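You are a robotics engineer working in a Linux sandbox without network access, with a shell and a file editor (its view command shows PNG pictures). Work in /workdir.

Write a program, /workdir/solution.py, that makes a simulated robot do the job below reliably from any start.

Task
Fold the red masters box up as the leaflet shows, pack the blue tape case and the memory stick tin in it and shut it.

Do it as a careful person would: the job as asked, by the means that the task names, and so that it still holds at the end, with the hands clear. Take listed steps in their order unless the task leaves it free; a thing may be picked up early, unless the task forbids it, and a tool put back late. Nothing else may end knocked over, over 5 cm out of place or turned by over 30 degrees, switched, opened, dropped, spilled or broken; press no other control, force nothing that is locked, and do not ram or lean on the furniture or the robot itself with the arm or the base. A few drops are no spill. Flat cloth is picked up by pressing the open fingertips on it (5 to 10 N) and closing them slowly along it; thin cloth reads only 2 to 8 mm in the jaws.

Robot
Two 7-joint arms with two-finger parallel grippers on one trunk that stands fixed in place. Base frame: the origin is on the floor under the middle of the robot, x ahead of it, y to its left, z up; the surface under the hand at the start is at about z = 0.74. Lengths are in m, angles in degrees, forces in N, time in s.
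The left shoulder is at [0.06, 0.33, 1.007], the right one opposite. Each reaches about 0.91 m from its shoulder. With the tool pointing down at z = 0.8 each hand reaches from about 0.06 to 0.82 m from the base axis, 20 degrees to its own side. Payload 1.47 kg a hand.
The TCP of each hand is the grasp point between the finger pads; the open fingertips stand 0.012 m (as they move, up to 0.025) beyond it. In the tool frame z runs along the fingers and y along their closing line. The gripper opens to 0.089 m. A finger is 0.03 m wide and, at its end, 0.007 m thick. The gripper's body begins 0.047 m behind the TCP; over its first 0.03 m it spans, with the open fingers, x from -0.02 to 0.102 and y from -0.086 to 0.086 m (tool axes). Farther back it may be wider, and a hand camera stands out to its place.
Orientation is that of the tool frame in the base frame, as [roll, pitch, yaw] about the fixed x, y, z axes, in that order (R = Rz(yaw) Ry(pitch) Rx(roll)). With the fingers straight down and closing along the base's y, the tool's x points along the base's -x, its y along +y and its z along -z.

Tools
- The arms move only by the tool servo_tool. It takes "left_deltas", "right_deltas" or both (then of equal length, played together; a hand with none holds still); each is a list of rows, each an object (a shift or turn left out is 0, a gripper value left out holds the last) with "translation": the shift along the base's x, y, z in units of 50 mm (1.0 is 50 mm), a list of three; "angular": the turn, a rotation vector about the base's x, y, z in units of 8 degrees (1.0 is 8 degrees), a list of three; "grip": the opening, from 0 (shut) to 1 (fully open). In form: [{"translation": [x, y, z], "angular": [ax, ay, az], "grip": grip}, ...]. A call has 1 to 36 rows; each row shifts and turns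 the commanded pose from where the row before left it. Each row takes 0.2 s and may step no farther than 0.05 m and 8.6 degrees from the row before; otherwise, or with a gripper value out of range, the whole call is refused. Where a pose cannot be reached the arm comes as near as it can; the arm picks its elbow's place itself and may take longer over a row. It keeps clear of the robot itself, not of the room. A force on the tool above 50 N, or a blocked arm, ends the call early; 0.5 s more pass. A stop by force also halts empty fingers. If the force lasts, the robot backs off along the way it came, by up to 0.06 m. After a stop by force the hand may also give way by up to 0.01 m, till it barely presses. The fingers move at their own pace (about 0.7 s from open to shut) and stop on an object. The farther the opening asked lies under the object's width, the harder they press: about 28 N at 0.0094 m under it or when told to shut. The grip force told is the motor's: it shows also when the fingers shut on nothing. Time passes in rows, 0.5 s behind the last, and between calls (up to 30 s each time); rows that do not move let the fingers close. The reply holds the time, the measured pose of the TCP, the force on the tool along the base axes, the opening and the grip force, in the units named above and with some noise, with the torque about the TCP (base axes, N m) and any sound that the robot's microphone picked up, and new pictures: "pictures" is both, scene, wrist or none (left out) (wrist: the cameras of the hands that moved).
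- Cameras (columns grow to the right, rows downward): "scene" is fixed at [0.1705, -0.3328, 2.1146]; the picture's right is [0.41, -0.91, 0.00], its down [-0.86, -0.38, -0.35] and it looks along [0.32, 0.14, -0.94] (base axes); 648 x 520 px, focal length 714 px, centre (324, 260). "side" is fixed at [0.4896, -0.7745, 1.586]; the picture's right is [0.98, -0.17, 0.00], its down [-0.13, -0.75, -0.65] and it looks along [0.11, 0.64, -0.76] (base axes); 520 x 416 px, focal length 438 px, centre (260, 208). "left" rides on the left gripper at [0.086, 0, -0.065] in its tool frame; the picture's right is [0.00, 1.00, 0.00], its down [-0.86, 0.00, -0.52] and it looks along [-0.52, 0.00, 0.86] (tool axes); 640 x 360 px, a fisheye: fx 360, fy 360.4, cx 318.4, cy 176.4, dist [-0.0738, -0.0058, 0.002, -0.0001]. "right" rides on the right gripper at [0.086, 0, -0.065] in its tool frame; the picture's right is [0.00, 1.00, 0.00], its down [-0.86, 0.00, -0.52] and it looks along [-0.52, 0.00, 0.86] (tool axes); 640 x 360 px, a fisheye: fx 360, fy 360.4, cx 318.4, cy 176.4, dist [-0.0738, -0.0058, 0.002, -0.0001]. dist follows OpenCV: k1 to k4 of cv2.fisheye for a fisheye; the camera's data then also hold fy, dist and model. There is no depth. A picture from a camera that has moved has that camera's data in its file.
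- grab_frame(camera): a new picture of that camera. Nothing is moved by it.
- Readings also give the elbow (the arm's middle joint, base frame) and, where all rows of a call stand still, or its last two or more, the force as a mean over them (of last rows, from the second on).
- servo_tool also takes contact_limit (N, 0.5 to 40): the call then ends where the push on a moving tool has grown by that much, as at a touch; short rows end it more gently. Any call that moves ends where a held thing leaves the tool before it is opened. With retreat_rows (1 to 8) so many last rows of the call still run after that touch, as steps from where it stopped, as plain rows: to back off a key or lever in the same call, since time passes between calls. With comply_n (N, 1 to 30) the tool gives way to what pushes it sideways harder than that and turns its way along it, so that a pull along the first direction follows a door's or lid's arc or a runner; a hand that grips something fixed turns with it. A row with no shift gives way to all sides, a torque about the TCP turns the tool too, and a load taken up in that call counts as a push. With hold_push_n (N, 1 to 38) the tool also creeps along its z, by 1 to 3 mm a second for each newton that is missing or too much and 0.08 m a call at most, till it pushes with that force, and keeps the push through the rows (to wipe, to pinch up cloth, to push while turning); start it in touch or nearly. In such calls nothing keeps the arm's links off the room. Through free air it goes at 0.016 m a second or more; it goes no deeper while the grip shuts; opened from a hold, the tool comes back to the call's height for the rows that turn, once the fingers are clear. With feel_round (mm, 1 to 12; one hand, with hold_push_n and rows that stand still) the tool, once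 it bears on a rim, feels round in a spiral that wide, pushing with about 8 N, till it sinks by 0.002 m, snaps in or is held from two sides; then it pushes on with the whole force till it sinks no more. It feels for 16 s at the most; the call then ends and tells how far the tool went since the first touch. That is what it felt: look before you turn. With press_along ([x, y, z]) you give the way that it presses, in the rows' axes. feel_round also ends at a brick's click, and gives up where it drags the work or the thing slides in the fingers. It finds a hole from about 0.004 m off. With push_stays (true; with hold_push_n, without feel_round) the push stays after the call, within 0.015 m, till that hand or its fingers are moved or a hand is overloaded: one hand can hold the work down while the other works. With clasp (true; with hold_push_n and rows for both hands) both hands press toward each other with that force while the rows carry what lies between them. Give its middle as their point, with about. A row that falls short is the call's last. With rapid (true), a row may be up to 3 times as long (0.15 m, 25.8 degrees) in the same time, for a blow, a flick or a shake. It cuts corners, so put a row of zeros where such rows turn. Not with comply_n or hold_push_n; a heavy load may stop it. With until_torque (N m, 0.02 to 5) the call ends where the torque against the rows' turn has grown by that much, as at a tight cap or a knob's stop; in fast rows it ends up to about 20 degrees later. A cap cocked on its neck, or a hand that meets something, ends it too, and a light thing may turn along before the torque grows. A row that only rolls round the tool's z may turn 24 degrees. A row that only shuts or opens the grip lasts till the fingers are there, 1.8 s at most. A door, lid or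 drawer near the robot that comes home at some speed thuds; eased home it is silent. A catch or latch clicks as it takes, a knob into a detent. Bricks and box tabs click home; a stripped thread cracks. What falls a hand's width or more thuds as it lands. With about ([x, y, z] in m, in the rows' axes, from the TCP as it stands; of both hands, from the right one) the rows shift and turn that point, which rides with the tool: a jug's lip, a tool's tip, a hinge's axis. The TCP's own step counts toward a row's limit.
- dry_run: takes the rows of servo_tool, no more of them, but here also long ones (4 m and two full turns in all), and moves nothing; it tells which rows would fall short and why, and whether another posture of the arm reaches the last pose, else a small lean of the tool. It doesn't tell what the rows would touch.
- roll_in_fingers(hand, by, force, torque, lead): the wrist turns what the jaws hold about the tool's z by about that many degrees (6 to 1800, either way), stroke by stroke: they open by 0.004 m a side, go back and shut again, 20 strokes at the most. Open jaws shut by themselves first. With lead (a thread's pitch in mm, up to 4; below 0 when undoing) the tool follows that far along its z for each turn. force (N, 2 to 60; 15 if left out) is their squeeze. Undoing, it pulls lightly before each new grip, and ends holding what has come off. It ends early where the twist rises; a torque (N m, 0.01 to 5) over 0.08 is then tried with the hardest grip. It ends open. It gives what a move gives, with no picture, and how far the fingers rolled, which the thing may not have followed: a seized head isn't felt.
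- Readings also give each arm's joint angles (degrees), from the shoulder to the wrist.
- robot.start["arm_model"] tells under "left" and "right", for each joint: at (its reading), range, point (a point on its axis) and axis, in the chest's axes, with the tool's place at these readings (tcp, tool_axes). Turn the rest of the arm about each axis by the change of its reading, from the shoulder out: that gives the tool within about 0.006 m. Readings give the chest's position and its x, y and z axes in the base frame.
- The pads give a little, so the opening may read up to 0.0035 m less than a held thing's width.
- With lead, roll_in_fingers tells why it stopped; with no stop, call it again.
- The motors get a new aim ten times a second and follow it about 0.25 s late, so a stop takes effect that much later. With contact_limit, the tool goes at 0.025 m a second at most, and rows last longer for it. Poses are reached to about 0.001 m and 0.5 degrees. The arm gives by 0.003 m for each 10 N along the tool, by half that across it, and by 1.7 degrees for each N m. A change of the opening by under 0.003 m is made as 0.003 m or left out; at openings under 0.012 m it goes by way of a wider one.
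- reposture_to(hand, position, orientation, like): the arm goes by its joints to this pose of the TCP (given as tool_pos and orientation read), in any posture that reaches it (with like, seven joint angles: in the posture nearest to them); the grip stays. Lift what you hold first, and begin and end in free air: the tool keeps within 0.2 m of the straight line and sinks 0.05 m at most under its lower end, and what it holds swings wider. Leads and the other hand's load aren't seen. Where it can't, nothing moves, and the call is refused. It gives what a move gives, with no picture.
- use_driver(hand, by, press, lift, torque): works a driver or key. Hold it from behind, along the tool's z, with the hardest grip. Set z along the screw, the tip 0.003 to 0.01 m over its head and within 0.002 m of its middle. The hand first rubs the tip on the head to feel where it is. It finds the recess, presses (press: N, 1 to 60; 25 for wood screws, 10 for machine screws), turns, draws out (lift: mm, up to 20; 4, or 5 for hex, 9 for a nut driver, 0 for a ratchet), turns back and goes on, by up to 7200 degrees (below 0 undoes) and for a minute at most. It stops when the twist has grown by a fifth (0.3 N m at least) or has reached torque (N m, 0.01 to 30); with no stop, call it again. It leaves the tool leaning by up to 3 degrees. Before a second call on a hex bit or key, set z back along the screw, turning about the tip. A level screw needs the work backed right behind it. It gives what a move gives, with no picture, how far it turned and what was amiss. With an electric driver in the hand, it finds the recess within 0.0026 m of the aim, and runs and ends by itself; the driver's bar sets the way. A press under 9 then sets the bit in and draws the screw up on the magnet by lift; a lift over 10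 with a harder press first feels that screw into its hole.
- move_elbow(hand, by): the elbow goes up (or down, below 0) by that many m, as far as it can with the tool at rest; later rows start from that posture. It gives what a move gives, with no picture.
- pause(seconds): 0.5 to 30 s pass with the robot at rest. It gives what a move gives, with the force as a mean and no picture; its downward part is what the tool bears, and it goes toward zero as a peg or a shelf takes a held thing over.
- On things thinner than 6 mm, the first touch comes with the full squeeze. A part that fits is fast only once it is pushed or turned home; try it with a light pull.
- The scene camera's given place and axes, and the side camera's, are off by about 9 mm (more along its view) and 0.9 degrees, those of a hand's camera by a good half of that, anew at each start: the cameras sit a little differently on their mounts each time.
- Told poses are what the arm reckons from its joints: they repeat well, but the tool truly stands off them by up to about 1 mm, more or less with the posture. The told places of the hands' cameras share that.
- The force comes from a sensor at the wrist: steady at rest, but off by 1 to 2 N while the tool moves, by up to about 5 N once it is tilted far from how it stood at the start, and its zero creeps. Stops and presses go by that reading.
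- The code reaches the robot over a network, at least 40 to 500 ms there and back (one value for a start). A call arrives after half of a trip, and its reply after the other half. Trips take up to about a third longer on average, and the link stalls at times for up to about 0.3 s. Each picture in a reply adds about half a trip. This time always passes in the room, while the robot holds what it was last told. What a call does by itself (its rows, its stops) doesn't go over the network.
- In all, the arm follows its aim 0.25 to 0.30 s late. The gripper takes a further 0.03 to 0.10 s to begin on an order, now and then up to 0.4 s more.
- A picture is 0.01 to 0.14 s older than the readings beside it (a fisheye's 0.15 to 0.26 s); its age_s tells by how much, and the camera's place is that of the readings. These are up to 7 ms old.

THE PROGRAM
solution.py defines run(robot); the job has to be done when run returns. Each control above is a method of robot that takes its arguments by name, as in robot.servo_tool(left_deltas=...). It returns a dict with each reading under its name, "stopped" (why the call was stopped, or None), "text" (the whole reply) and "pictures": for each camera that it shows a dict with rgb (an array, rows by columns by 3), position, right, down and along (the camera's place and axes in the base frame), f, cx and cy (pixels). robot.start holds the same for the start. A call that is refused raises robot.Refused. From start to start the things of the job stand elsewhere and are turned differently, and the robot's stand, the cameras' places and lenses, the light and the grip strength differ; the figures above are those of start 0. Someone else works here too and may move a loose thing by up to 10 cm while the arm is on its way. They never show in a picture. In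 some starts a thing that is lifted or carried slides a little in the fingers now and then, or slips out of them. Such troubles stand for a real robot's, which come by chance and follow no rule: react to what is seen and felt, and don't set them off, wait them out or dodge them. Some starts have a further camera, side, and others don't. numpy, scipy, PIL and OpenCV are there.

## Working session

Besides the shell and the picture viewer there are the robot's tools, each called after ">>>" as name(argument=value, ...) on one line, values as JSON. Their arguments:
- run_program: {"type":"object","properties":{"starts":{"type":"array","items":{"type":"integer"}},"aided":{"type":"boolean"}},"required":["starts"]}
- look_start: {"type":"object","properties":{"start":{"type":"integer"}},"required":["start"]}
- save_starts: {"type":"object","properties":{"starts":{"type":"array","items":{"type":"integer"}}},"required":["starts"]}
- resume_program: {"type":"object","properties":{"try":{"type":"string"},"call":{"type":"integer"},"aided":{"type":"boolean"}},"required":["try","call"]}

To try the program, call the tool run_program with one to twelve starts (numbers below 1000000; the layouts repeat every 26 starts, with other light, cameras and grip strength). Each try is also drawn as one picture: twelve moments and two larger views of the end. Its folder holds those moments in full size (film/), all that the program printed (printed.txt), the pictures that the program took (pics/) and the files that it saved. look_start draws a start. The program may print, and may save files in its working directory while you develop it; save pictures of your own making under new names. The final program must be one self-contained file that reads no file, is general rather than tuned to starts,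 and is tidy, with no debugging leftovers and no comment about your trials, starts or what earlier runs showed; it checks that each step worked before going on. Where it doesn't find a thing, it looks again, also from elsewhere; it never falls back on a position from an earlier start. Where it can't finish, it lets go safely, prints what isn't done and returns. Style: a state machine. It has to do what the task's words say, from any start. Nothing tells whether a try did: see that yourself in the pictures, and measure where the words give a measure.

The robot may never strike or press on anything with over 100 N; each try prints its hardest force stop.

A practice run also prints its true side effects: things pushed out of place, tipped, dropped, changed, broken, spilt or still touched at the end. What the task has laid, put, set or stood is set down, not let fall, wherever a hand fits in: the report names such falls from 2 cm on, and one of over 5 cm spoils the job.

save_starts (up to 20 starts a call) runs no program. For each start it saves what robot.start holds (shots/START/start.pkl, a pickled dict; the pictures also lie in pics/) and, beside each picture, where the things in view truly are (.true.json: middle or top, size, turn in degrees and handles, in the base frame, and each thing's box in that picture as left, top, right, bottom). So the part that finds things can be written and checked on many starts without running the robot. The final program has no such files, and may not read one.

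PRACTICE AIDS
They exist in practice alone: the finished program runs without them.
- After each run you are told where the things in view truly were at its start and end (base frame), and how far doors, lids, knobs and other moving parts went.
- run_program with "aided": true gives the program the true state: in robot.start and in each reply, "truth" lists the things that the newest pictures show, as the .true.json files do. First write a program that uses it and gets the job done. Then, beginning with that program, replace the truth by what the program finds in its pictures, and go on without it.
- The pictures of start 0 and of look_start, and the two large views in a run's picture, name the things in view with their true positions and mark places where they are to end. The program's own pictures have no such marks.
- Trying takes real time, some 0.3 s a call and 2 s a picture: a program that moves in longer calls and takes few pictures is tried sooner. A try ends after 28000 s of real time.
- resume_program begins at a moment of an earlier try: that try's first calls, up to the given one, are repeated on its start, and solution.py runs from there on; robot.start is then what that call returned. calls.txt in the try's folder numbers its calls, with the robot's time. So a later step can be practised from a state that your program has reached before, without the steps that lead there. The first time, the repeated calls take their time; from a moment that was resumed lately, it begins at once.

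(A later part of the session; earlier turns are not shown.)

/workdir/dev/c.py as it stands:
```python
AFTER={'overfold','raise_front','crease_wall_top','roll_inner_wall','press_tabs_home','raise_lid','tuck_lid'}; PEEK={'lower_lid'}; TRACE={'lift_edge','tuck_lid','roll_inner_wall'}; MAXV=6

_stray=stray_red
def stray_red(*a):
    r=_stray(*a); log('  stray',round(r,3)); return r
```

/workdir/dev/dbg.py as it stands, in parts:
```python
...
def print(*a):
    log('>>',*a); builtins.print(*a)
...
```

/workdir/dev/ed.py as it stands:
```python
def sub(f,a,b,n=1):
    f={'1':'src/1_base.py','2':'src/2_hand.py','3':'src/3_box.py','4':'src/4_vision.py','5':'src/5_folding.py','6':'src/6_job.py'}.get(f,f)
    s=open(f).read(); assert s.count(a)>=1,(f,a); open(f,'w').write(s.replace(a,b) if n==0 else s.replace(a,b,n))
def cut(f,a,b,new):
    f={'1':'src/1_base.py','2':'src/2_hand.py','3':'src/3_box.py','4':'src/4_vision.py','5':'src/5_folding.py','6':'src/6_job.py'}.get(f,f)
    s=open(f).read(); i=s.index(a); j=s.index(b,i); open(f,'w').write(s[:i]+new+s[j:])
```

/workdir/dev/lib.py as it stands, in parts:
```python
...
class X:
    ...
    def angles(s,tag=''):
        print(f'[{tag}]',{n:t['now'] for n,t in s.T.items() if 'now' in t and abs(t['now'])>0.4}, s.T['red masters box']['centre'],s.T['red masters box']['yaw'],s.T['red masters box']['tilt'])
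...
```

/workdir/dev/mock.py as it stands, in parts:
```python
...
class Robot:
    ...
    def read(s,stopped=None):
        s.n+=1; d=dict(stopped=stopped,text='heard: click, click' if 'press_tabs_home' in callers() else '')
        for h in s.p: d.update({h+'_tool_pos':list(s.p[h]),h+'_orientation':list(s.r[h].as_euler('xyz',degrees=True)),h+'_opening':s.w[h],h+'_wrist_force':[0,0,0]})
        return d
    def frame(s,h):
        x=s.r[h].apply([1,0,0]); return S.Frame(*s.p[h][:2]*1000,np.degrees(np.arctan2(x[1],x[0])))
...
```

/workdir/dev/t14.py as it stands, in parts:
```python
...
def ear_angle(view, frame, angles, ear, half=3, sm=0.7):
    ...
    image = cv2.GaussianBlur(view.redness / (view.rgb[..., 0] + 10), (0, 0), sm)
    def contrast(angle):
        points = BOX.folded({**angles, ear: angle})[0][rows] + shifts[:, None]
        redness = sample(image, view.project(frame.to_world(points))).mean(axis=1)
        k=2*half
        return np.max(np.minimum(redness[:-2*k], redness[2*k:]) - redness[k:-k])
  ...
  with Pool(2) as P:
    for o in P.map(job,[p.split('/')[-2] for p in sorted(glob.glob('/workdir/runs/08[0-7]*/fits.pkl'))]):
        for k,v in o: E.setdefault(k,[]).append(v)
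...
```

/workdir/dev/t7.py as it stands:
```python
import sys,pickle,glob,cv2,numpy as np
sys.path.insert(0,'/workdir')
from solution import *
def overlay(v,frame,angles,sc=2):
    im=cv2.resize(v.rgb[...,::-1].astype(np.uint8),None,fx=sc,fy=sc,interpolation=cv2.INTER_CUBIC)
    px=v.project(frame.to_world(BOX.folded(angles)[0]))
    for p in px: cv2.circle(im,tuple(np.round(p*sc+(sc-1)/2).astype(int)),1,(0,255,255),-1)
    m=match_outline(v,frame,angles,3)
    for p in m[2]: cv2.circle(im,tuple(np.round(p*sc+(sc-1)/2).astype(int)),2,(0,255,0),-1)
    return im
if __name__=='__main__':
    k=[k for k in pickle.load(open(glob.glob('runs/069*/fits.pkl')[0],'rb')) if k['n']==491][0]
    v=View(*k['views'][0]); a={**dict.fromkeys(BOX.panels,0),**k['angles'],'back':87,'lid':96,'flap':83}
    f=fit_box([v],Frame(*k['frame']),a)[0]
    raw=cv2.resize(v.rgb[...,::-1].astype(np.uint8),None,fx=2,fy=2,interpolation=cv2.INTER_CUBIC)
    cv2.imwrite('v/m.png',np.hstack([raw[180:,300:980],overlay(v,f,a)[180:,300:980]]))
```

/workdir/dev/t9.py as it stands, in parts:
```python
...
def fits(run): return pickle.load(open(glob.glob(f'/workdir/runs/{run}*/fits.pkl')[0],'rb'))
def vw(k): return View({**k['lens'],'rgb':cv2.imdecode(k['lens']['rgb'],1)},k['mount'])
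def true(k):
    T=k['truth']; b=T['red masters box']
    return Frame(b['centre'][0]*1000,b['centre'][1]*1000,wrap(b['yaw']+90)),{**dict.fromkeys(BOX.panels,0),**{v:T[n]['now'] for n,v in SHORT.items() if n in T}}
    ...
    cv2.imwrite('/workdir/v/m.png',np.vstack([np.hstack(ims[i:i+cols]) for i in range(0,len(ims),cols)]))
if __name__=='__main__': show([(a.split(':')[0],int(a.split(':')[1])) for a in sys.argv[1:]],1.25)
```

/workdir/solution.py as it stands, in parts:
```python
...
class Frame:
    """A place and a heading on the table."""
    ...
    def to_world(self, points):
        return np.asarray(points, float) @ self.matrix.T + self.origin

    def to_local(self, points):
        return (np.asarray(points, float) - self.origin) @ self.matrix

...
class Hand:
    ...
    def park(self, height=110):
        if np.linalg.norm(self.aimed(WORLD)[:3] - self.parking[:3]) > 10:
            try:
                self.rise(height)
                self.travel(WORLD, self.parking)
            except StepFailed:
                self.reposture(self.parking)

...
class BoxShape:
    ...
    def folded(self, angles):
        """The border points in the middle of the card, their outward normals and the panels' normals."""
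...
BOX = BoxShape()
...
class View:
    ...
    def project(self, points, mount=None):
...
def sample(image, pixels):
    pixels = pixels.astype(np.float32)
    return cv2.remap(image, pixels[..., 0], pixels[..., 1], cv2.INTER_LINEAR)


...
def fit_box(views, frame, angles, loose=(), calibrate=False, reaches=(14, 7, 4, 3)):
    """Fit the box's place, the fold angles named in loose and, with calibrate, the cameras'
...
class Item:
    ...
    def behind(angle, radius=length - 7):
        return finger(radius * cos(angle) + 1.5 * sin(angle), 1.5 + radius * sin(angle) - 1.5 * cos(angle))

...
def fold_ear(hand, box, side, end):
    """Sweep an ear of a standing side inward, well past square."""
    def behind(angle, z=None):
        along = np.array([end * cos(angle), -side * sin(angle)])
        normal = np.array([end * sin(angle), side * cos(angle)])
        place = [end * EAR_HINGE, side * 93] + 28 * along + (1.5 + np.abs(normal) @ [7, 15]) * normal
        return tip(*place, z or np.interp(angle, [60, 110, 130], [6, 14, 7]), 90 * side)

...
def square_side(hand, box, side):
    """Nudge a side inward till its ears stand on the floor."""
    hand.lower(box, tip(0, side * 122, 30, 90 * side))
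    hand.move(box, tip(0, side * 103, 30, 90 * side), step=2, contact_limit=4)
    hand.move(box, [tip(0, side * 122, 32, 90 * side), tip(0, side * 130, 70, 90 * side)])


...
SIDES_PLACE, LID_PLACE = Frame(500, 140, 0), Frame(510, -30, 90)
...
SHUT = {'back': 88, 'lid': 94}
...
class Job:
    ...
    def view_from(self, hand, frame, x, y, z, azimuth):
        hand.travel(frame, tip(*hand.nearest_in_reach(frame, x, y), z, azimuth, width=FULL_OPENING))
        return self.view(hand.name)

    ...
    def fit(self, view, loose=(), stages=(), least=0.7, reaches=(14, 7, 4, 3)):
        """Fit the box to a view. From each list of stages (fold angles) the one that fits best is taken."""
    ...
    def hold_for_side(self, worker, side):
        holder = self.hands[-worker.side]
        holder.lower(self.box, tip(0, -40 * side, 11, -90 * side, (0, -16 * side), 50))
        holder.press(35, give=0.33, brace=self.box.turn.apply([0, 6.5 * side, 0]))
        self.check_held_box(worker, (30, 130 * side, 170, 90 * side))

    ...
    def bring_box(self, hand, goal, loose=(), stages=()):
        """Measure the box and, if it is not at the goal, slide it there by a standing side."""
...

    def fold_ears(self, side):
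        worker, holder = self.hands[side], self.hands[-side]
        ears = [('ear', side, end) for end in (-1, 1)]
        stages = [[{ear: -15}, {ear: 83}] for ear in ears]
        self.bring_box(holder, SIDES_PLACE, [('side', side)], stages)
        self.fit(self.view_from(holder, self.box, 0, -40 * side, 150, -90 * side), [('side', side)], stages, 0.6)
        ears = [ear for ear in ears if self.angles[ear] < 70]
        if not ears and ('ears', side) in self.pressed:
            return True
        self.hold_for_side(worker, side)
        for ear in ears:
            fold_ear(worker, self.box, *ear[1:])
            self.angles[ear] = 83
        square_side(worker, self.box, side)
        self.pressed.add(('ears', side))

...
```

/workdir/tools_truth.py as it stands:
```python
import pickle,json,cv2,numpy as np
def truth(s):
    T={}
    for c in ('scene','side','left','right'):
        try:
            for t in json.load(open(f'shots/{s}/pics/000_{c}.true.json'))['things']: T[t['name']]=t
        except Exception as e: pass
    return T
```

```bash
cd /workdir && python3 - <<'EOF'
import sys
sys.path.insert(0,'dev')
from ed import sub,cut
sub('4','''def stray_red(''','''def ear_angle(view, frame, angles, ear):
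    """How far an ear is folded in, or 0. Seen from above, its cut edge is a brown line on the red card."""
    rows = np.arange(len(BOX.flat))[BOX.rows[ear]]
    upper_edge = rows[BOX.flat_normals[rows, 1] * ear[1] > 0.5]
    shifts = np.array([[(x, 0, 0)] for x in np.arange(-7, 7.1, 0.5)])
    image = cv2.GaussianBlur(view.redness / (view.rgb[..., 0] + 10), (0, 0), 0.7)

    def contrast(angle):
        lines = BOX.folded({**angles, ear: angle})[0][upper_edge] + shifts
        redness = sample(image, view.project(frame.to_world(lines))).mean(axis=1)
        return np.max(np.minimum(redness[:-12], redness[12:]) - redness[6:-6])

    best = max(range(55, 101), key=contrast)
    return best if contrast(best) > 0.15 else 0


def stray_red(''')
sub('5','''def fold_ear(hand, box, side, end):
    """Sweep an ear of a standing side inward, well past square."""''','''def fold_ear(hand, box, side, end, top):
    """Sweep an ear of a standing side inward to the angle top, well past square."""''')
sub('5',"""[behind(angle) for angle in range(-45, 146, 10)], still=12)""","""[behind(angle) for angle in np.linspace(-45, top, 20)], still=12)""")
sub('5',"""[behind(angle) for angle in range(125, 59, -20)] + [behind(60, 70)]""","""[behind(angle) for angle in np.linspace(top - 20, 65, 4)] + [behind(60, 70)]""")
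cut('6','    def fold_ears(self, side):','    # the states','''    def fold_ears(self, side):
        """Card springs back, so each ear is swept far past its aim; farther still, if it fell short before."""
        worker = self.hands[side]
        aims = {('ear', side, -1): FRONT_EAR_AIM, ('ear', side, 1): BACK_EAR_AIM}
        stages = [[{ear: -15}, {ear: aim}] for ear, aim in aims.items()]
        self.bring_box(worker, SIDES_PLACE, [('side', side)], stages)
        view = self.view_from(worker, self.box, 0, 40 * side, 150, 90 * side)
        self.fit(view, [('side', side)], stages, 0.6)
        self.angles.update({ear: ear_angle(view, self.box, self.angles, ear) for ear in aims})
        short = {ear: aim - self.angles[ear] for ear, aim in aims.items() if self.angles[ear] < aim - 5}
        if not short and ('ears', side) in self.pressed:
            return True
        worker.park()
        self.hold_for_side(worker, side)
        for ear in short:
            extra = min(7, short[ear]) if self.angles[ear] else 0
            fold_ear(worker, self.box, *ear[1:], (aims[ear] + extra) / EAR_SET)
            self.angles[ear] = aims[ear]
        square_side(worker, self.box, side)
        self.pressed.add(('ears', side))

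''')
sub('6',"""LID_PANELS = """,'''FRONT_EAR_AIM, BACK_EAR_AIM = 80, 86  # a back ear that stands out farther wedges the rising back wall
EAR_SET = 0.552  # the share of its sweep that an ear keeps
LID_PANELS = ''')
sub('6',"""        self.pressed.add('lid')
""","""        self.pressed.add('lid')
        self.angles.update(AJAR)
""")
sub('6',"""SHUT = {'back': 88, 'lid': 94}
LID_STAGES = [{'back': back, 'lid': lid} for back, lid in ((20, 0), (50, 25), (52, 55), (85, 55), (88, 75))] + [SHUT]""",
"""AJAR, SHUT = {'back': 52, 'lid': 55}, {'back': 88, 'lid': 94}
LID_STAGES = [{'back': back, 'lid': lid} for back, lid in ((20, 0), (50, 25), (85, 55), (88, 75))] + [AJAR, SHUT]""")
EOF
./B; cat > dev/t16.py <<'EOF'
from t9 import *
import solution, inspect
from multiprocessing import Pool
cv2.setNumThreads(1)
exec(inspect.getsource(ear_angle).replace('return best if contrast(best) > 0.15 else 0','return best,contrast(best)'))
def job(run):
    o=[]
    for k in fits(run):
        if k['who'][0]=='fold_ears':
            F,a=true(k); side=-k['loose'][0][1]; v=vw(k); f,ang=Frame(*k['frame']),k['angles']; ears=[('ear',side,e) for e in (-1,1)]
            for ear in ears:
                f,ang,c,s=max([fit_box([v],f,{**ang,ear:x},[('side',side)]) for x in (-15,83)],key=lambda r:r[3])
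            err=F.to_local(f.origin)
            o+=[(('share',a[ears[0]]>50),s),(('ex',0),err[0]),(('ey',0),err[1]),(('side',0),ang['side',side]-a['side',side])]
            for e in ears:
                b,c=ear_angle(v,f,ang,e); o.append((('contrast',a[e]>50,e[2]),c))
                if a[e]>50: o.append((('err',e[2]),b-a[e]))
    return o
if __name__=='__main__':
  E={}
  with Pool(2) as P:
    for o in P.map(job,[p.split('/')[-2] for p in sorted(glob.glob('/workdir/runs/08[0-7]*/fits.pkl'))]):
        for k,v in o: E.setdefault(k,[]).append(v)
  for k,v in sorted(E.items()): print(k,len(v),np.round([np.mean(v),np.std(v),np.min(v),np.max(v)],2))
EOF
cd dev && time python3 t16.py
```

```text
('contrast', False, -1) 48 [0.   0.   0.   0.01]
('contrast', False, 1) 48 [ 0.    0.   -0.    0.01]
('contrast', True, -1) 48 [0.43 0.02 0.37 0.47]
('contrast', True, 1) 48 [0.43 0.02 0.4  0.47]
('err', -1) 48 [-0.31  0.37 -1.1   0.6 ]
('err', 1) 48 [-0.35  0.37 -1.    0.5 ]
('ex', 0) 96 [-0.87  1.39 -5.69  2.17]
('ey', 0) 96 [ 0.03  0.84 -2.57  2.21]
('share', False) 48 [0.95 0.04 0.88 1.  ]
('share', True) 48 [0.95 0.05 0.75 1.  ]
('side', 0) 96 [-0.68  0.8  -2.45  1.16]
real	0m8.815s
user	0m16.875s
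sys	0m0.216s
```

```bash
cd /workdir && python3 - <<'EOF'
import sys
sys.path.insert(0,'dev')
from ed import sub,cut
sub('4','"""How far an ear is folded in, or 0. Seen from above, its cut edge is a brown line on the red card."""','"""How far an ear is folded in, or None. Seen from above, its cut edge is a brown line on the red card."""')
sub('4',"return best if contrast(best) > 0.15 else 0","return best if contrast(best) > 0.15 else None")
sub('6',"{ear: ear_angle(view, self.box, self.angles, ear) for ear in aims}","{ear: ear_angle(view, self.box, self.angles, ear) or EAR_OPEN for ear in aims}")
sub('6',"[[{ear: -15}, {ear: aim}] for","[[{ear: EAR_OPEN}, {ear: aim}] for")
sub('6',"extra = min(7, short[ear]) if self.angles[ear] else 0","extra = min(7, short[ear]) if self.angles[ear] > 0 else 0")
sub('6',"(87, -15))]","(87, EAR_OPEN))]")
sub('6',"EAR_SET = 0.552","EAR_OPEN = -15  # folding a side over bends its ears back\nEAR_SET = 0.552")
EOF
cat >> dev/c.py <<'EOF'
_ea=ear_angle
def ear_angle(v,f,a,e):
    r=_ea(v,f,a,e); log('  ear',KEY[e][0],r,'true',round(SPY.T.get(KEY[e][1],{}).get('now',0),1)); return r
EOF
grep -n "fold_ear\|raise_lid\|stray\|def fit_box\|def view" dev/mock.py
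```

```text
76:after('fold_ear',lambda h,b,s,e:A.update({('ear',s,e):82})); after('raise_front',lambda *a:A.update(front=44))
78:after('crease_back_wall',lambda *a:A.update(back=21)); after('raise_lid',lambda *a:A.update(back=52,lid=30)); after('tuck_lid',lambda *a:A.update(back=88,lid=93))
```

```bash
cd /workdir && python3 - <<'EOF'
s=open('dev/mock.py').read()
s=s.replace("lambda h,b,s,e:A.update({('ear',s,e):82}))","lambda h,b,s,e,t:A.update({('ear',s,e):t*.552}))")
open('dev/mock.py','w').write(s)
EOF
sed -n 66,82p dev/mock.py | cut -c1-220
```

```text
    def g(*a):
        r=f(*a)
        if name in TROUBLE: TROUBLE.discard(name); return r
        effect(*a); return r
    setattr(S,name,g)
def panel(hinge,out): return 'flap' if out[0] else ('wing' if hinge[0] else 'side',int(out[1]))
def over(h,b,hinge,out,l,az,top):
    k=panel(hinge,out); A[k]=dict(s=87,w=90,f=73)[k[0][0]]
    if k[0]=='side': A.update({('ear',k[1],e):-14 for e in(1,-1)})
after('lift_edge',lambda h,b,hinge,out,*a:A.update({panel(hinge,out):27})); after('overfold',over)
after('fold_ear',lambda h,b,s,e,t:A.update({('ear',s,e):t*.552})); after('raise_front',lambda *a:A.update(front=44))
after('crease_wall_top',lambda *a:A.update({'front':34,'wall top':56})); after('roll_inner_wall',lambda *a:A.update({'front':89,'wall top':88,'inner':91,('side',1):89,('side',-1):89,('ear',1,-1):89,('ear',-1,-1):89}))
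after('crease_back_wall',lambda *a:A.update(back=21)); after('raise_lid',lambda *a:A.update(back=52,lid=30)); after('tuck_lid',lambda *a:A.update(back=88,lid=93))
after('flatten_lid',lambda *a:A.update(floor=A['back']))
for name in S.STATES:
    def g(self,f=getattr(S.Job,name),name=name):
        print(name[-9:],self.robot.n,end='; ',flush=True); A['floor']=0
```

```bash
cd /workdir && cat >> /tmp/patch.txt <<'EOF'
EOF
python3 - <<'EOF'
s=open('dev/mock.py').read()
s=s.replace("for name in S.STATES:","S.ear_angle=lambda v,f,a,e:A[e] if A[e]>50 else None\nfor name in S.STATES:",1)
open('dev/mock.py','w').write(s)
EOF
./B; awk 'length>120{print FILENAME": "FNR}' src/*.py; python3 dev/mock.py 12 | tail -3; ./B dev/dbg.py dev/c.py
```

```text
survey 0; tape_away 22; tape_away 34; _tin_away 36; _tin_away 50; irst_side 52; irst_side 77; ight_side 84; ight_side 118; left_side 125; ight_ears 125; ight_ears 153; left_ears 162; left_ears 189; old_front 198; old_front 248; old_front 264; back_wall 270; back_wall 280; _and_flap 282; _and_flap 349; pack_tape 353; pack_tape 368; pack_tin 374; pack_tin 387; shut_lid 391; shut_lid 410; The box is folded, packed and shut.
{'box': (510, -29, 90), 'tape': (476, -19, -89), 'tin': (552, -21, -269)}
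```

>>> run_program(starts=[104,106,114,32], aided=true)

```text
start 104: the program ran to its end; ended at 1243 s after 508 calls; force stops 0; side effects: none; picture: runs/095_start104/film.png
truly, at the start (base frame, m): red masters box middle [0.566, 0.004, 0.741], turned -74.0 degrees; blue tape case middle [0.537, 0.216, 0.748], turned -83.0 degrees; red masters box inside top [0.568, 0.005, 0.743], turned -74.0 degrees; memory stick tin middle [0.52, -0.261, 0.748], turned -95.0 degrees; red masters box left back ear middle [0.622, 0.135, 0.741], turned to 0.0 degrees (shut 90.0, open 0.0); red masters box left side middle [0.536, 0.111, 0.741], turned to 0.0 degrees (shut 90.0, open 0.0); red masters box left lid wing middle [0.71, 0.151, 0.741], turned to 0.0 degrees (shut 90.0, open 0.0); red masters box right front ear middle [0.509, -0.127, 0.741], turned to 0.0 degrees (shut 90.0, open 0.0); red masters box inner wall middle [0.436, -0.033, 0.741], turned to 0.0 degrees (shut 90.0, open 0.0); red masters box left front ear middle [0.448, 0.085, 0.741], turned to 0.0 degrees (shut 90.0, open 0.0); red masters box wall top middle [0.457, -0.027, 0.741], turned to 0.0 degrees (shut 90.0, open 0.0); red masters box front wall middle [0.479, -0.021, 0.741], turned to -0.0 degrees (shut 90.0, open 0.0); red masters box right side middle [0.597, -0.102, 0.741], turned to 0.0 degrees (shut 90.0, open 0.0); red masters box back wall middle [0.653, 0.029, 0.741], turned to 0.0 degrees (shut 90.0, open 0.0); red masters box lid middle [0.736, 0.053, 0.741], turned to 0.0 degrees (shut 90.0, open 0.0); red masters box lid flap middle [0.814, 0.075, 0.741], turned to 0.0 degrees (shut 90.0, open 0.0)
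truly, at the end (base frame, m): red masters box middle [0.519, -0.022, 0.741], turned 1.0 degrees; blue tape case middle [0.485, -0.013, 0.751], turned -88.0 degrees; red masters box inside top [0.518, -0.02, 0.743], turned 1.0 degrees; memory stick tin middle [0.561, -0.012, 0.751], turned -87.0 degrees; red masters box left front ear middle [0.452, -0.092, 0.761], turned to 89.5 degrees (shut 90.0, open 0.0)
truly, parts that move: red masters box left back ear turns from 90 (shut) to 0 (open) degrees: 0 at the start, -27.9 to 152.6 on the way, 89.2 at the end; red masters box left side turns from 90 (shut) to 0 (open) degrees: 0 at the start, 0 to 146.3 on the way, 89.1 at the end; red masters box left lid wing turns from 90 (shut) to 0 (open) degrees: 0 at the start, 0 to 159.2 on the way, 92.7 at the end; red masters box right front ear turns from 90 (shut) to 0 (open) degrees: 0 at the start, -33.6 to 148.6 on the way, 89.5 at the end; red masters box inner wall turns from 90 (shut) to 0 (open) degrees: 0 at the start, -1.7 to 108.4 on the way, 88.7 at the end; red masters box left front ear turns from 90 (shut) to 0 (open) degrees: 0 at the start, -27.9 to 139.2 on the way, 89.5 at the end; red masters box wall top turns from 90 (shut) to 0 (open) degrees: 0 at the start, 0 to 102.3 on the way, 90.2 at the end; red masters box front wall turns from 90 (shut) to 0 (open) degrees: -0 at the start, -0 to 90.8 on the way, 89.2 at the end
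The box is folded, packed and shut.

start 106: the program ran to its end; ended at 1101 s after 467 calls; force stops 0; side effects: none; picture: runs/095_start106/film.png
truly, at the start (base frame, m): red masters box middle [0.554, -0.094, 0.741], turned -73.0 degrees; blue tape case middle [0.511, 0.087, 0.748], turned 180.0 degrees; red masters box inside top [0.555, -0.094, 0.743], turned -73.0 degrees; memory stick tin middle [0.479, -0.353, 0.748], turned -87.0 degrees; red masters box left side middle [0.522, 0.012, 0.741], turned to 0.0 degrees (shut 90.0, open 0.0); red masters box right front ear middle [0.497, -0.226, 0.741], turned to 0.0 degrees (shut 90.0, open 0.0); red masters box left back ear middle [0.608, 0.037, 0.741], turned to 0.0 degrees (shut 90.0, open 0.0); red masters box left front ear middle [0.434, -0.014, 0.741], turned to 0.0 degrees (shut 90.0, open 0.0); red masters box right side middle [0.585, -0.2, 0.741], turned to 0.0 degrees (shut 90.0, open 0.0); red masters box left lid wing middle [0.696, 0.054, 0.741], turned to 0.0 degrees (shut 90.0, open 0.0); red masters box inner wall middle [0.424, -0.133, 0.741], turned to 0.0 degrees (shut 90.0, open 0.0); box leaflet middle [0.796, -0.421, 0.873], turned -89.0 degrees; red masters box wall top middle [0.445, -0.126, 0.741], turned to 0.0 degrees (shut 90.0, open 0.0); red masters box front wall middle [0.466, -0.12, 0.741], turned to -0.0 degrees (shut 90.0, open 0.0); red masters box back wall middle [0.641, -0.068, 0.741], turned to 0.0 degrees (shut 90.0, open 0.0); red masters box right back ear middle [0.671, -0.174, 0.741], turned to 0.0 degrees (shut 90.0, open 0.0)
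truly, at the end (base frame, m): red masters box middle [0.51, -0.031, 0.741], turned 0.0 degrees; blue tape case middle [0.479, -0.02, 0.751], turned -89.0 degrees; red masters box inside top [0.51, -0.029, 0.743], turned 0.0 degrees; memory stick tin middle [0.554, -0.023, 0.751], turned -89.0 degrees; red masters box left front ear middle [0.443, -0.1, 0.76], turned to 89.5 degrees (shut 90.0, open 0.0)
truly, parts that move: red masters box left side turns from 90 (shut) to 0 (open) degrees: 0 at the start, 0 to 145.5 on the way, 89.9 at the end; red masters box right front ear turns from 90 (shut) to 0 (open) degrees: 0 at the start, -25.9 to 146 on the way, 89.5 at the end; red masters box left back ear turns from 90 (shut) to 0 (open) degrees: 0 at the start, -26.8 to 153.2 on the way, 89.2 at the end; red masters box left front ear turns from 90 (shut) to 0 (open) degrees: 0 at the start, -26.8 to 143 on the way, 89.5 at the end; red masters box right side turns from 90 (shut) to 0 (open) degrees: 0 at the start, 0 to 145.2 on the way, 89.4 at the end; red masters box left lid wing turns from 90 (shut) to 0 (open) degrees: 0 at the start, 0 to 157.9 on the way, 90.6 at the end; red masters box inner wall turns from 90 (shut) to 0 (open) degrees: 0 at the start, -1 to 107.9 on the way, 88.7 at the end; red masters box wall top turns from 90 (shut) to 0 (open) degrees: 0 at the start, 0 to 99.9 on the way, 90.2 at the end
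The box is folded, packed and shut.

start 114: the program ran to its end; ended at 1183 s after 455 calls; force stops 0; side effects: none; picture: runs/095_start114/film.png
truly, at the start (base frame, m): red masters box middle [0.633, -0.098, 0.741], turned 114.0 degrees; blue tape case middle [0.489, 0.121, 0.748], turned -85.0 degrees; red masters box inside top [0.631, -0.098, 0.743], turned 114.0 degrees; memory stick tin middle [0.541, -0.359, 0.748], turned -83.0 degrees; red masters box left lid wing middle [0.512, -0.264, 0.741], turned to 0.0 degrees (shut 90.0, open 0.0); red masters box lid flap middle [0.399, -0.204, 0.741], turned to 0.0 degrees (shut 90.0, open 0.0); red masters box lid middle [0.472, -0.171, 0.741], turned to 0.0 degrees (shut 90.0, open 0.0); red masters box left back ear middle [0.597, -0.235, 0.741], turned to 0.0 degrees (shut 90.0, open 0.0); red masters box back wall middle [0.55, -0.135, 0.741], turned to 0.0 degrees (shut 90.0, open 0.0); red masters box right lid wing middle [0.428, -0.08, 0.741], turned to 0.0 degrees (shut 90.0, open 0.0); red masters box right back ear middle [0.505, -0.035, 0.741], turned to 0.0 degrees (shut 90.0, open 0.0); red masters box left side middle [0.679, -0.198, 0.741], turned to 0.0 degrees (shut 90.0, open 0.0); red masters box right side middle [0.587, 0.003, 0.741], turned to 0.0 degrees (shut 90.0, open 0.0); red masters box right front ear middle [0.671, 0.041, 0.741], turned to 0.0 degrees (shut 90.0, open 0.0); red masters box left front ear middle [0.762, -0.16, 0.741], turned to 0.0 degrees (shut 90.0, open 0.0)
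truly, at the end (base frame, m): red masters box middle [0.517, -0.023, 0.741], turned -1.0 degrees; blue tape case middle [0.481, -0.012, 0.751], turned -91.0 degrees; red masters box inside top [0.517, -0.022, 0.743], turned -1.0 degrees; memory stick tin middle [0.558, -0.015, 0.751], turned -90.0 degrees; red masters box left front ear middle [0.448, -0.091, 0.761], turned to 89.5 degrees (shut 90.0, open 0.0)
truly, parts that move: red masters box left lid wing turns from 90 (shut) to 0 (open) degrees: 0 at the start, 0 to 157.6 on the way, 91.2 at the end; red masters box lid flap turns from 90 (shut) to 0 (open) degrees: 0 at the start, 0 to 125.9 on the way, 84.2 at the end; red masters box lid turns from 90 (shut) to 0 (open) degrees: 0 at the start, -0.3 to 95.2 on the way, 95.1 at the end; red masters box left back ear turns from 90 (shut) to 0 (open) degrees: 0 at the start, -36.5 to 155.8 on the way, 89.2 at the end; red masters box back wall turns from 90 (shut) to 0 (open) degrees: 0 at the start, -0.2 to 90.7 on the way, 86.9 at the end; red masters box right lid wing turns from 90 (shut) to 0 (open) degrees: 0 at the start, 0 to 160.3 on the way, 95 at the end; red masters box right back ear turns from 90 (shut) to 0 (open) degrees: 0 at the start, -29.2 to 153.7 on the way, 89.2 at the end; red masters box left side turns from 90 (shut) to 0 (open) degrees: 0 at the start, 0 to 148.4 on the way, 89.4 at the end
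The box is folded, packed and shut.

start 32: the program ran to its end; ended at 1113 s after 472 calls; force stops 0; side effects: none; picture: runs/095_start32/film.png
truly, at the start (base frame, m): red masters box middle [0.517, 0.015, 0.741], turned -77.0 degrees; blue tape case middle [0.441, 0.193, 0.748], turned 11.0 degrees; red masters box inside top [0.519, 0.015, 0.743], turned -77.0 degrees; memory stick tin middle [0.487, -0.265, 0.748], turned -93.0 degrees; red masters box right side middle [0.541, -0.093, 0.741], turned to 0.0 degrees (shut 90.0, open 0.0); red masters box right back ear middle [0.629, -0.073, 0.741], turned to 0.0 degrees (shut 90.0, open 0.0); red masters box right front ear middle [0.452, -0.113, 0.741], turned to 0.0 degrees (shut 90.0, open 0.0); red masters box right lid wing middle [0.714, -0.045, 0.741], turned to 0.0 degrees (shut 90.0, open 0.0); red masters box back wall middle [0.606, 0.035, 0.741], turned to 0.0 degrees (shut 90.0, open 0.0); box leaflet middle [0.816, -0.422, 0.873], turned -92.0 degrees; red masters box front wall middle [0.429, -0.005, 0.741], turned to -0.0 degrees (shut 90.0, open 0.0); red masters box wall top middle [0.407, -0.01, 0.741], turned to 0.0 degrees (shut 90.0, open 0.0); red masters box left front ear middle [0.404, 0.103, 0.741], turned to 0.0 degrees (shut 90.0, open 0.0); red masters box left side middle [0.493, 0.123, 0.741], turned to 0.0 degrees (shut 90.0, open 0.0); red masters box inner wall middle [0.385, -0.014, 0.741], turned to 0.0 degrees (shut 90.0, open 0.0); red masters box lid middle [0.689, 0.054, 0.741], turned to 0.0 degrees (shut 90.0, open 0.0)
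truly, at the end (base frame, m): red masters box middle [0.519, -0.031, 0.741], turned -2.0 degrees; blue tape case middle [0.482, -0.024, 0.751], turned 87.0 degrees; red masters box inside top [0.52, -0.029, 0.743], turned -2.0 degrees; memory stick tin middle [0.561, -0.024, 0.751], turned -92.0 degrees; red masters box left front ear middle [0.449, -0.097, 0.76], turned to 89.5 degrees (shut 90.0, open 0.0)
truly, parts that move: red masters box right side turns from 90 (shut) to 0 (open) degrees: 0 at the start, 0 to 145.4 on the way, 89.6 at the end; red masters box right back ear turns from 90 (shut) to 0 (open) degrees: 0 at the start, -26.4 to 155.6 on the way, 89.2 at the end; red masters box right front ear turns from 90 (shut) to 0 (open) degrees: 0 at the start, -26.4 to 146.8 on the way, 89.5 at the end; red masters box right lid wing turns from 90 (shut) to 0 (open) degrees: 0 at the start, 0 to 161 on the way, 94.7 at the end; red masters box back wall turns from 90 (shut) to 0 (open) degrees: 0 at the start, -0.1 to 90.7 on the way, 86.7 at the end; red masters box front wall turns from 90 (shut) to 0 (open) degrees: -0 at the start, -0 to 90.6 on the way, 89.2 at the end; red masters box wall top turns from 90 (shut) to 0 (open) degrees: 0 at the start, 0 to 99.5 on the way, 92.8 at the end; red masters box left front ear turns from 90 (shut) to 0 (open) degrees: 0 at the start, -39.8 to 146.5 on the way, 89.5 at the end
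The box is folded, packed and shut.
```

```bash
cd /workdir; ./S 095 '^>>|STOP|Trace|Error|END|^calls|[2-9]\] call|  ! .*(reach|clear|thud)|  ear .. [0-9]|after raise_lid|after raise_front'; for r in runs/095_*; do sed -n '/^\[fold_back_wall\]/,/^\[fold_wings_and_flap\]/p' $r/log.txt | grep -v '^\[' | tr '\n' ' ' | cut -c1-260; echo; done
```

```text
== 095_start32
  ear RF 81 true 81.7
  ear RB 86 true 86.7
  ear LF 81 true 81.5
  ear LB 87 true 87.0
  after raise_front 247 LS=85 RS=83 FW=43 WT=1 IW=1
  after raise_lid 440 LB=90 BW=91 LID=39
>> The box is folded, packed and shut.
END LS=90 RS=90 LF=90 RF=90 LB=89 RB=89 FW=89 WT=93 IW=86 BW=87 LID=94 LW=92 RW=95 FL=85
calls 472 t 1112.9
== 095_start104
  ear RF 82 true 82.8
  ear RB 85 true 85.3
  ear LF 77 true 77.2
  ear LB 86 true 85.0
  after raise_front 285 LS=81 RS=85 FW=44 WT=1 IW=1
  after raise_lid 474 BW=91 LID=38
>> The box is folded, packed and shut.
END LS=89 RS=89 LF=90 RF=90 LB=89 RB=89 FW=89 WT=90 IW=89 BW=87 LID=94 LW=93 RW=93 FL=85
calls 508 t 1243.2
== 095_start106
  ear RF 81 true 81.1
  ear RB 82 true 82.9
  ear LF 78 true 79.3
  ear LB 86 true 85.1
  after raise_front 235 LS=82 RS=83 FW=44 WT=1 IW=1
  after raise_lid 436 BW=91 LID=37
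>> The box is folded, packed and shut.
END LS=90 RS=89 LF=90 RF=90 LB=89 RB=89 FW=89 WT=90 IW=89 BW=87 LID=93 LW=91 RW=93 FL=86
calls 467 t 1100.5
== 095_start114
  ear RF 78 true 78.5
  ear RB 86 true 85.7
  ear LF 82 true 82.5
  ear LB 88 true 87.1
  after raise_front 236 LS=85 RS=82 FW=44 WT=1 IW=1
  after raise_lid 426 BW=91 LID=38
>> The box is folded, packed and shut.
END LS=89 RS=89 LF=90 RF=90 LB=89 RB=89 FW=89 WT=91 IW=88 BW=87 LID=95 LW=91 RW=95 FL=84
calls 455 t 1182.2
  fit measure 326 err [-0.4 -3.4] 0.9 97/97 BW~-0 |    fit measure 334 err [-0.9 -3.6] 1.3 96/96 BW~19 | IW=89 BW=19 

  fit measure 276 err [ 2.3 -3.6] 0.6 99/99 BW~-0 |    fit measure 284 err [ 1.  -3.5] 0.3 98/98 BW~19 | BW=19 

  fit measure 277 err [ 0.8 -0.3] 0.1 98/98 BW~-0 |    fit measure 285 err [0.5 0.1] 0.2 98/98 BW~19 | WT=92 IW=88 BW=19 

  fit measure 288 err [-0.9 -0.7] -0.7 97/97 BW~0 |    fit measure 296 err [-0.  -0.2] -0.1 91/91 BW~19 | WT=93 IW=86 BW=20 
```

```bash
cd /workdir; ./B && cp solution.py dev/solution_v_unaided2.py && grep -c "debug\|SPY" solution.py; tail -4 solution.py; ls -d runs/* | tail -5
```

```text
0
    if state < len(STATES):
        print('Not done:', ', '.join(STATES[state:]).replace('_', ' '))
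    else:
        print('The box is folded, packed and shut.')
runs/094_start106
runs/095_start104
runs/095_start106
runs/095_start114
runs/095_start32
```

```bash
cd /workdir; ./B; diff solution.py dev/solution_v_unaided2.py && echo same; wc solution.py; ls runs | tail -5
```

```text
same
 1342  7422 62209 solution.py
094_start106
095_start104
095_start106
095_start114
095_start32
```

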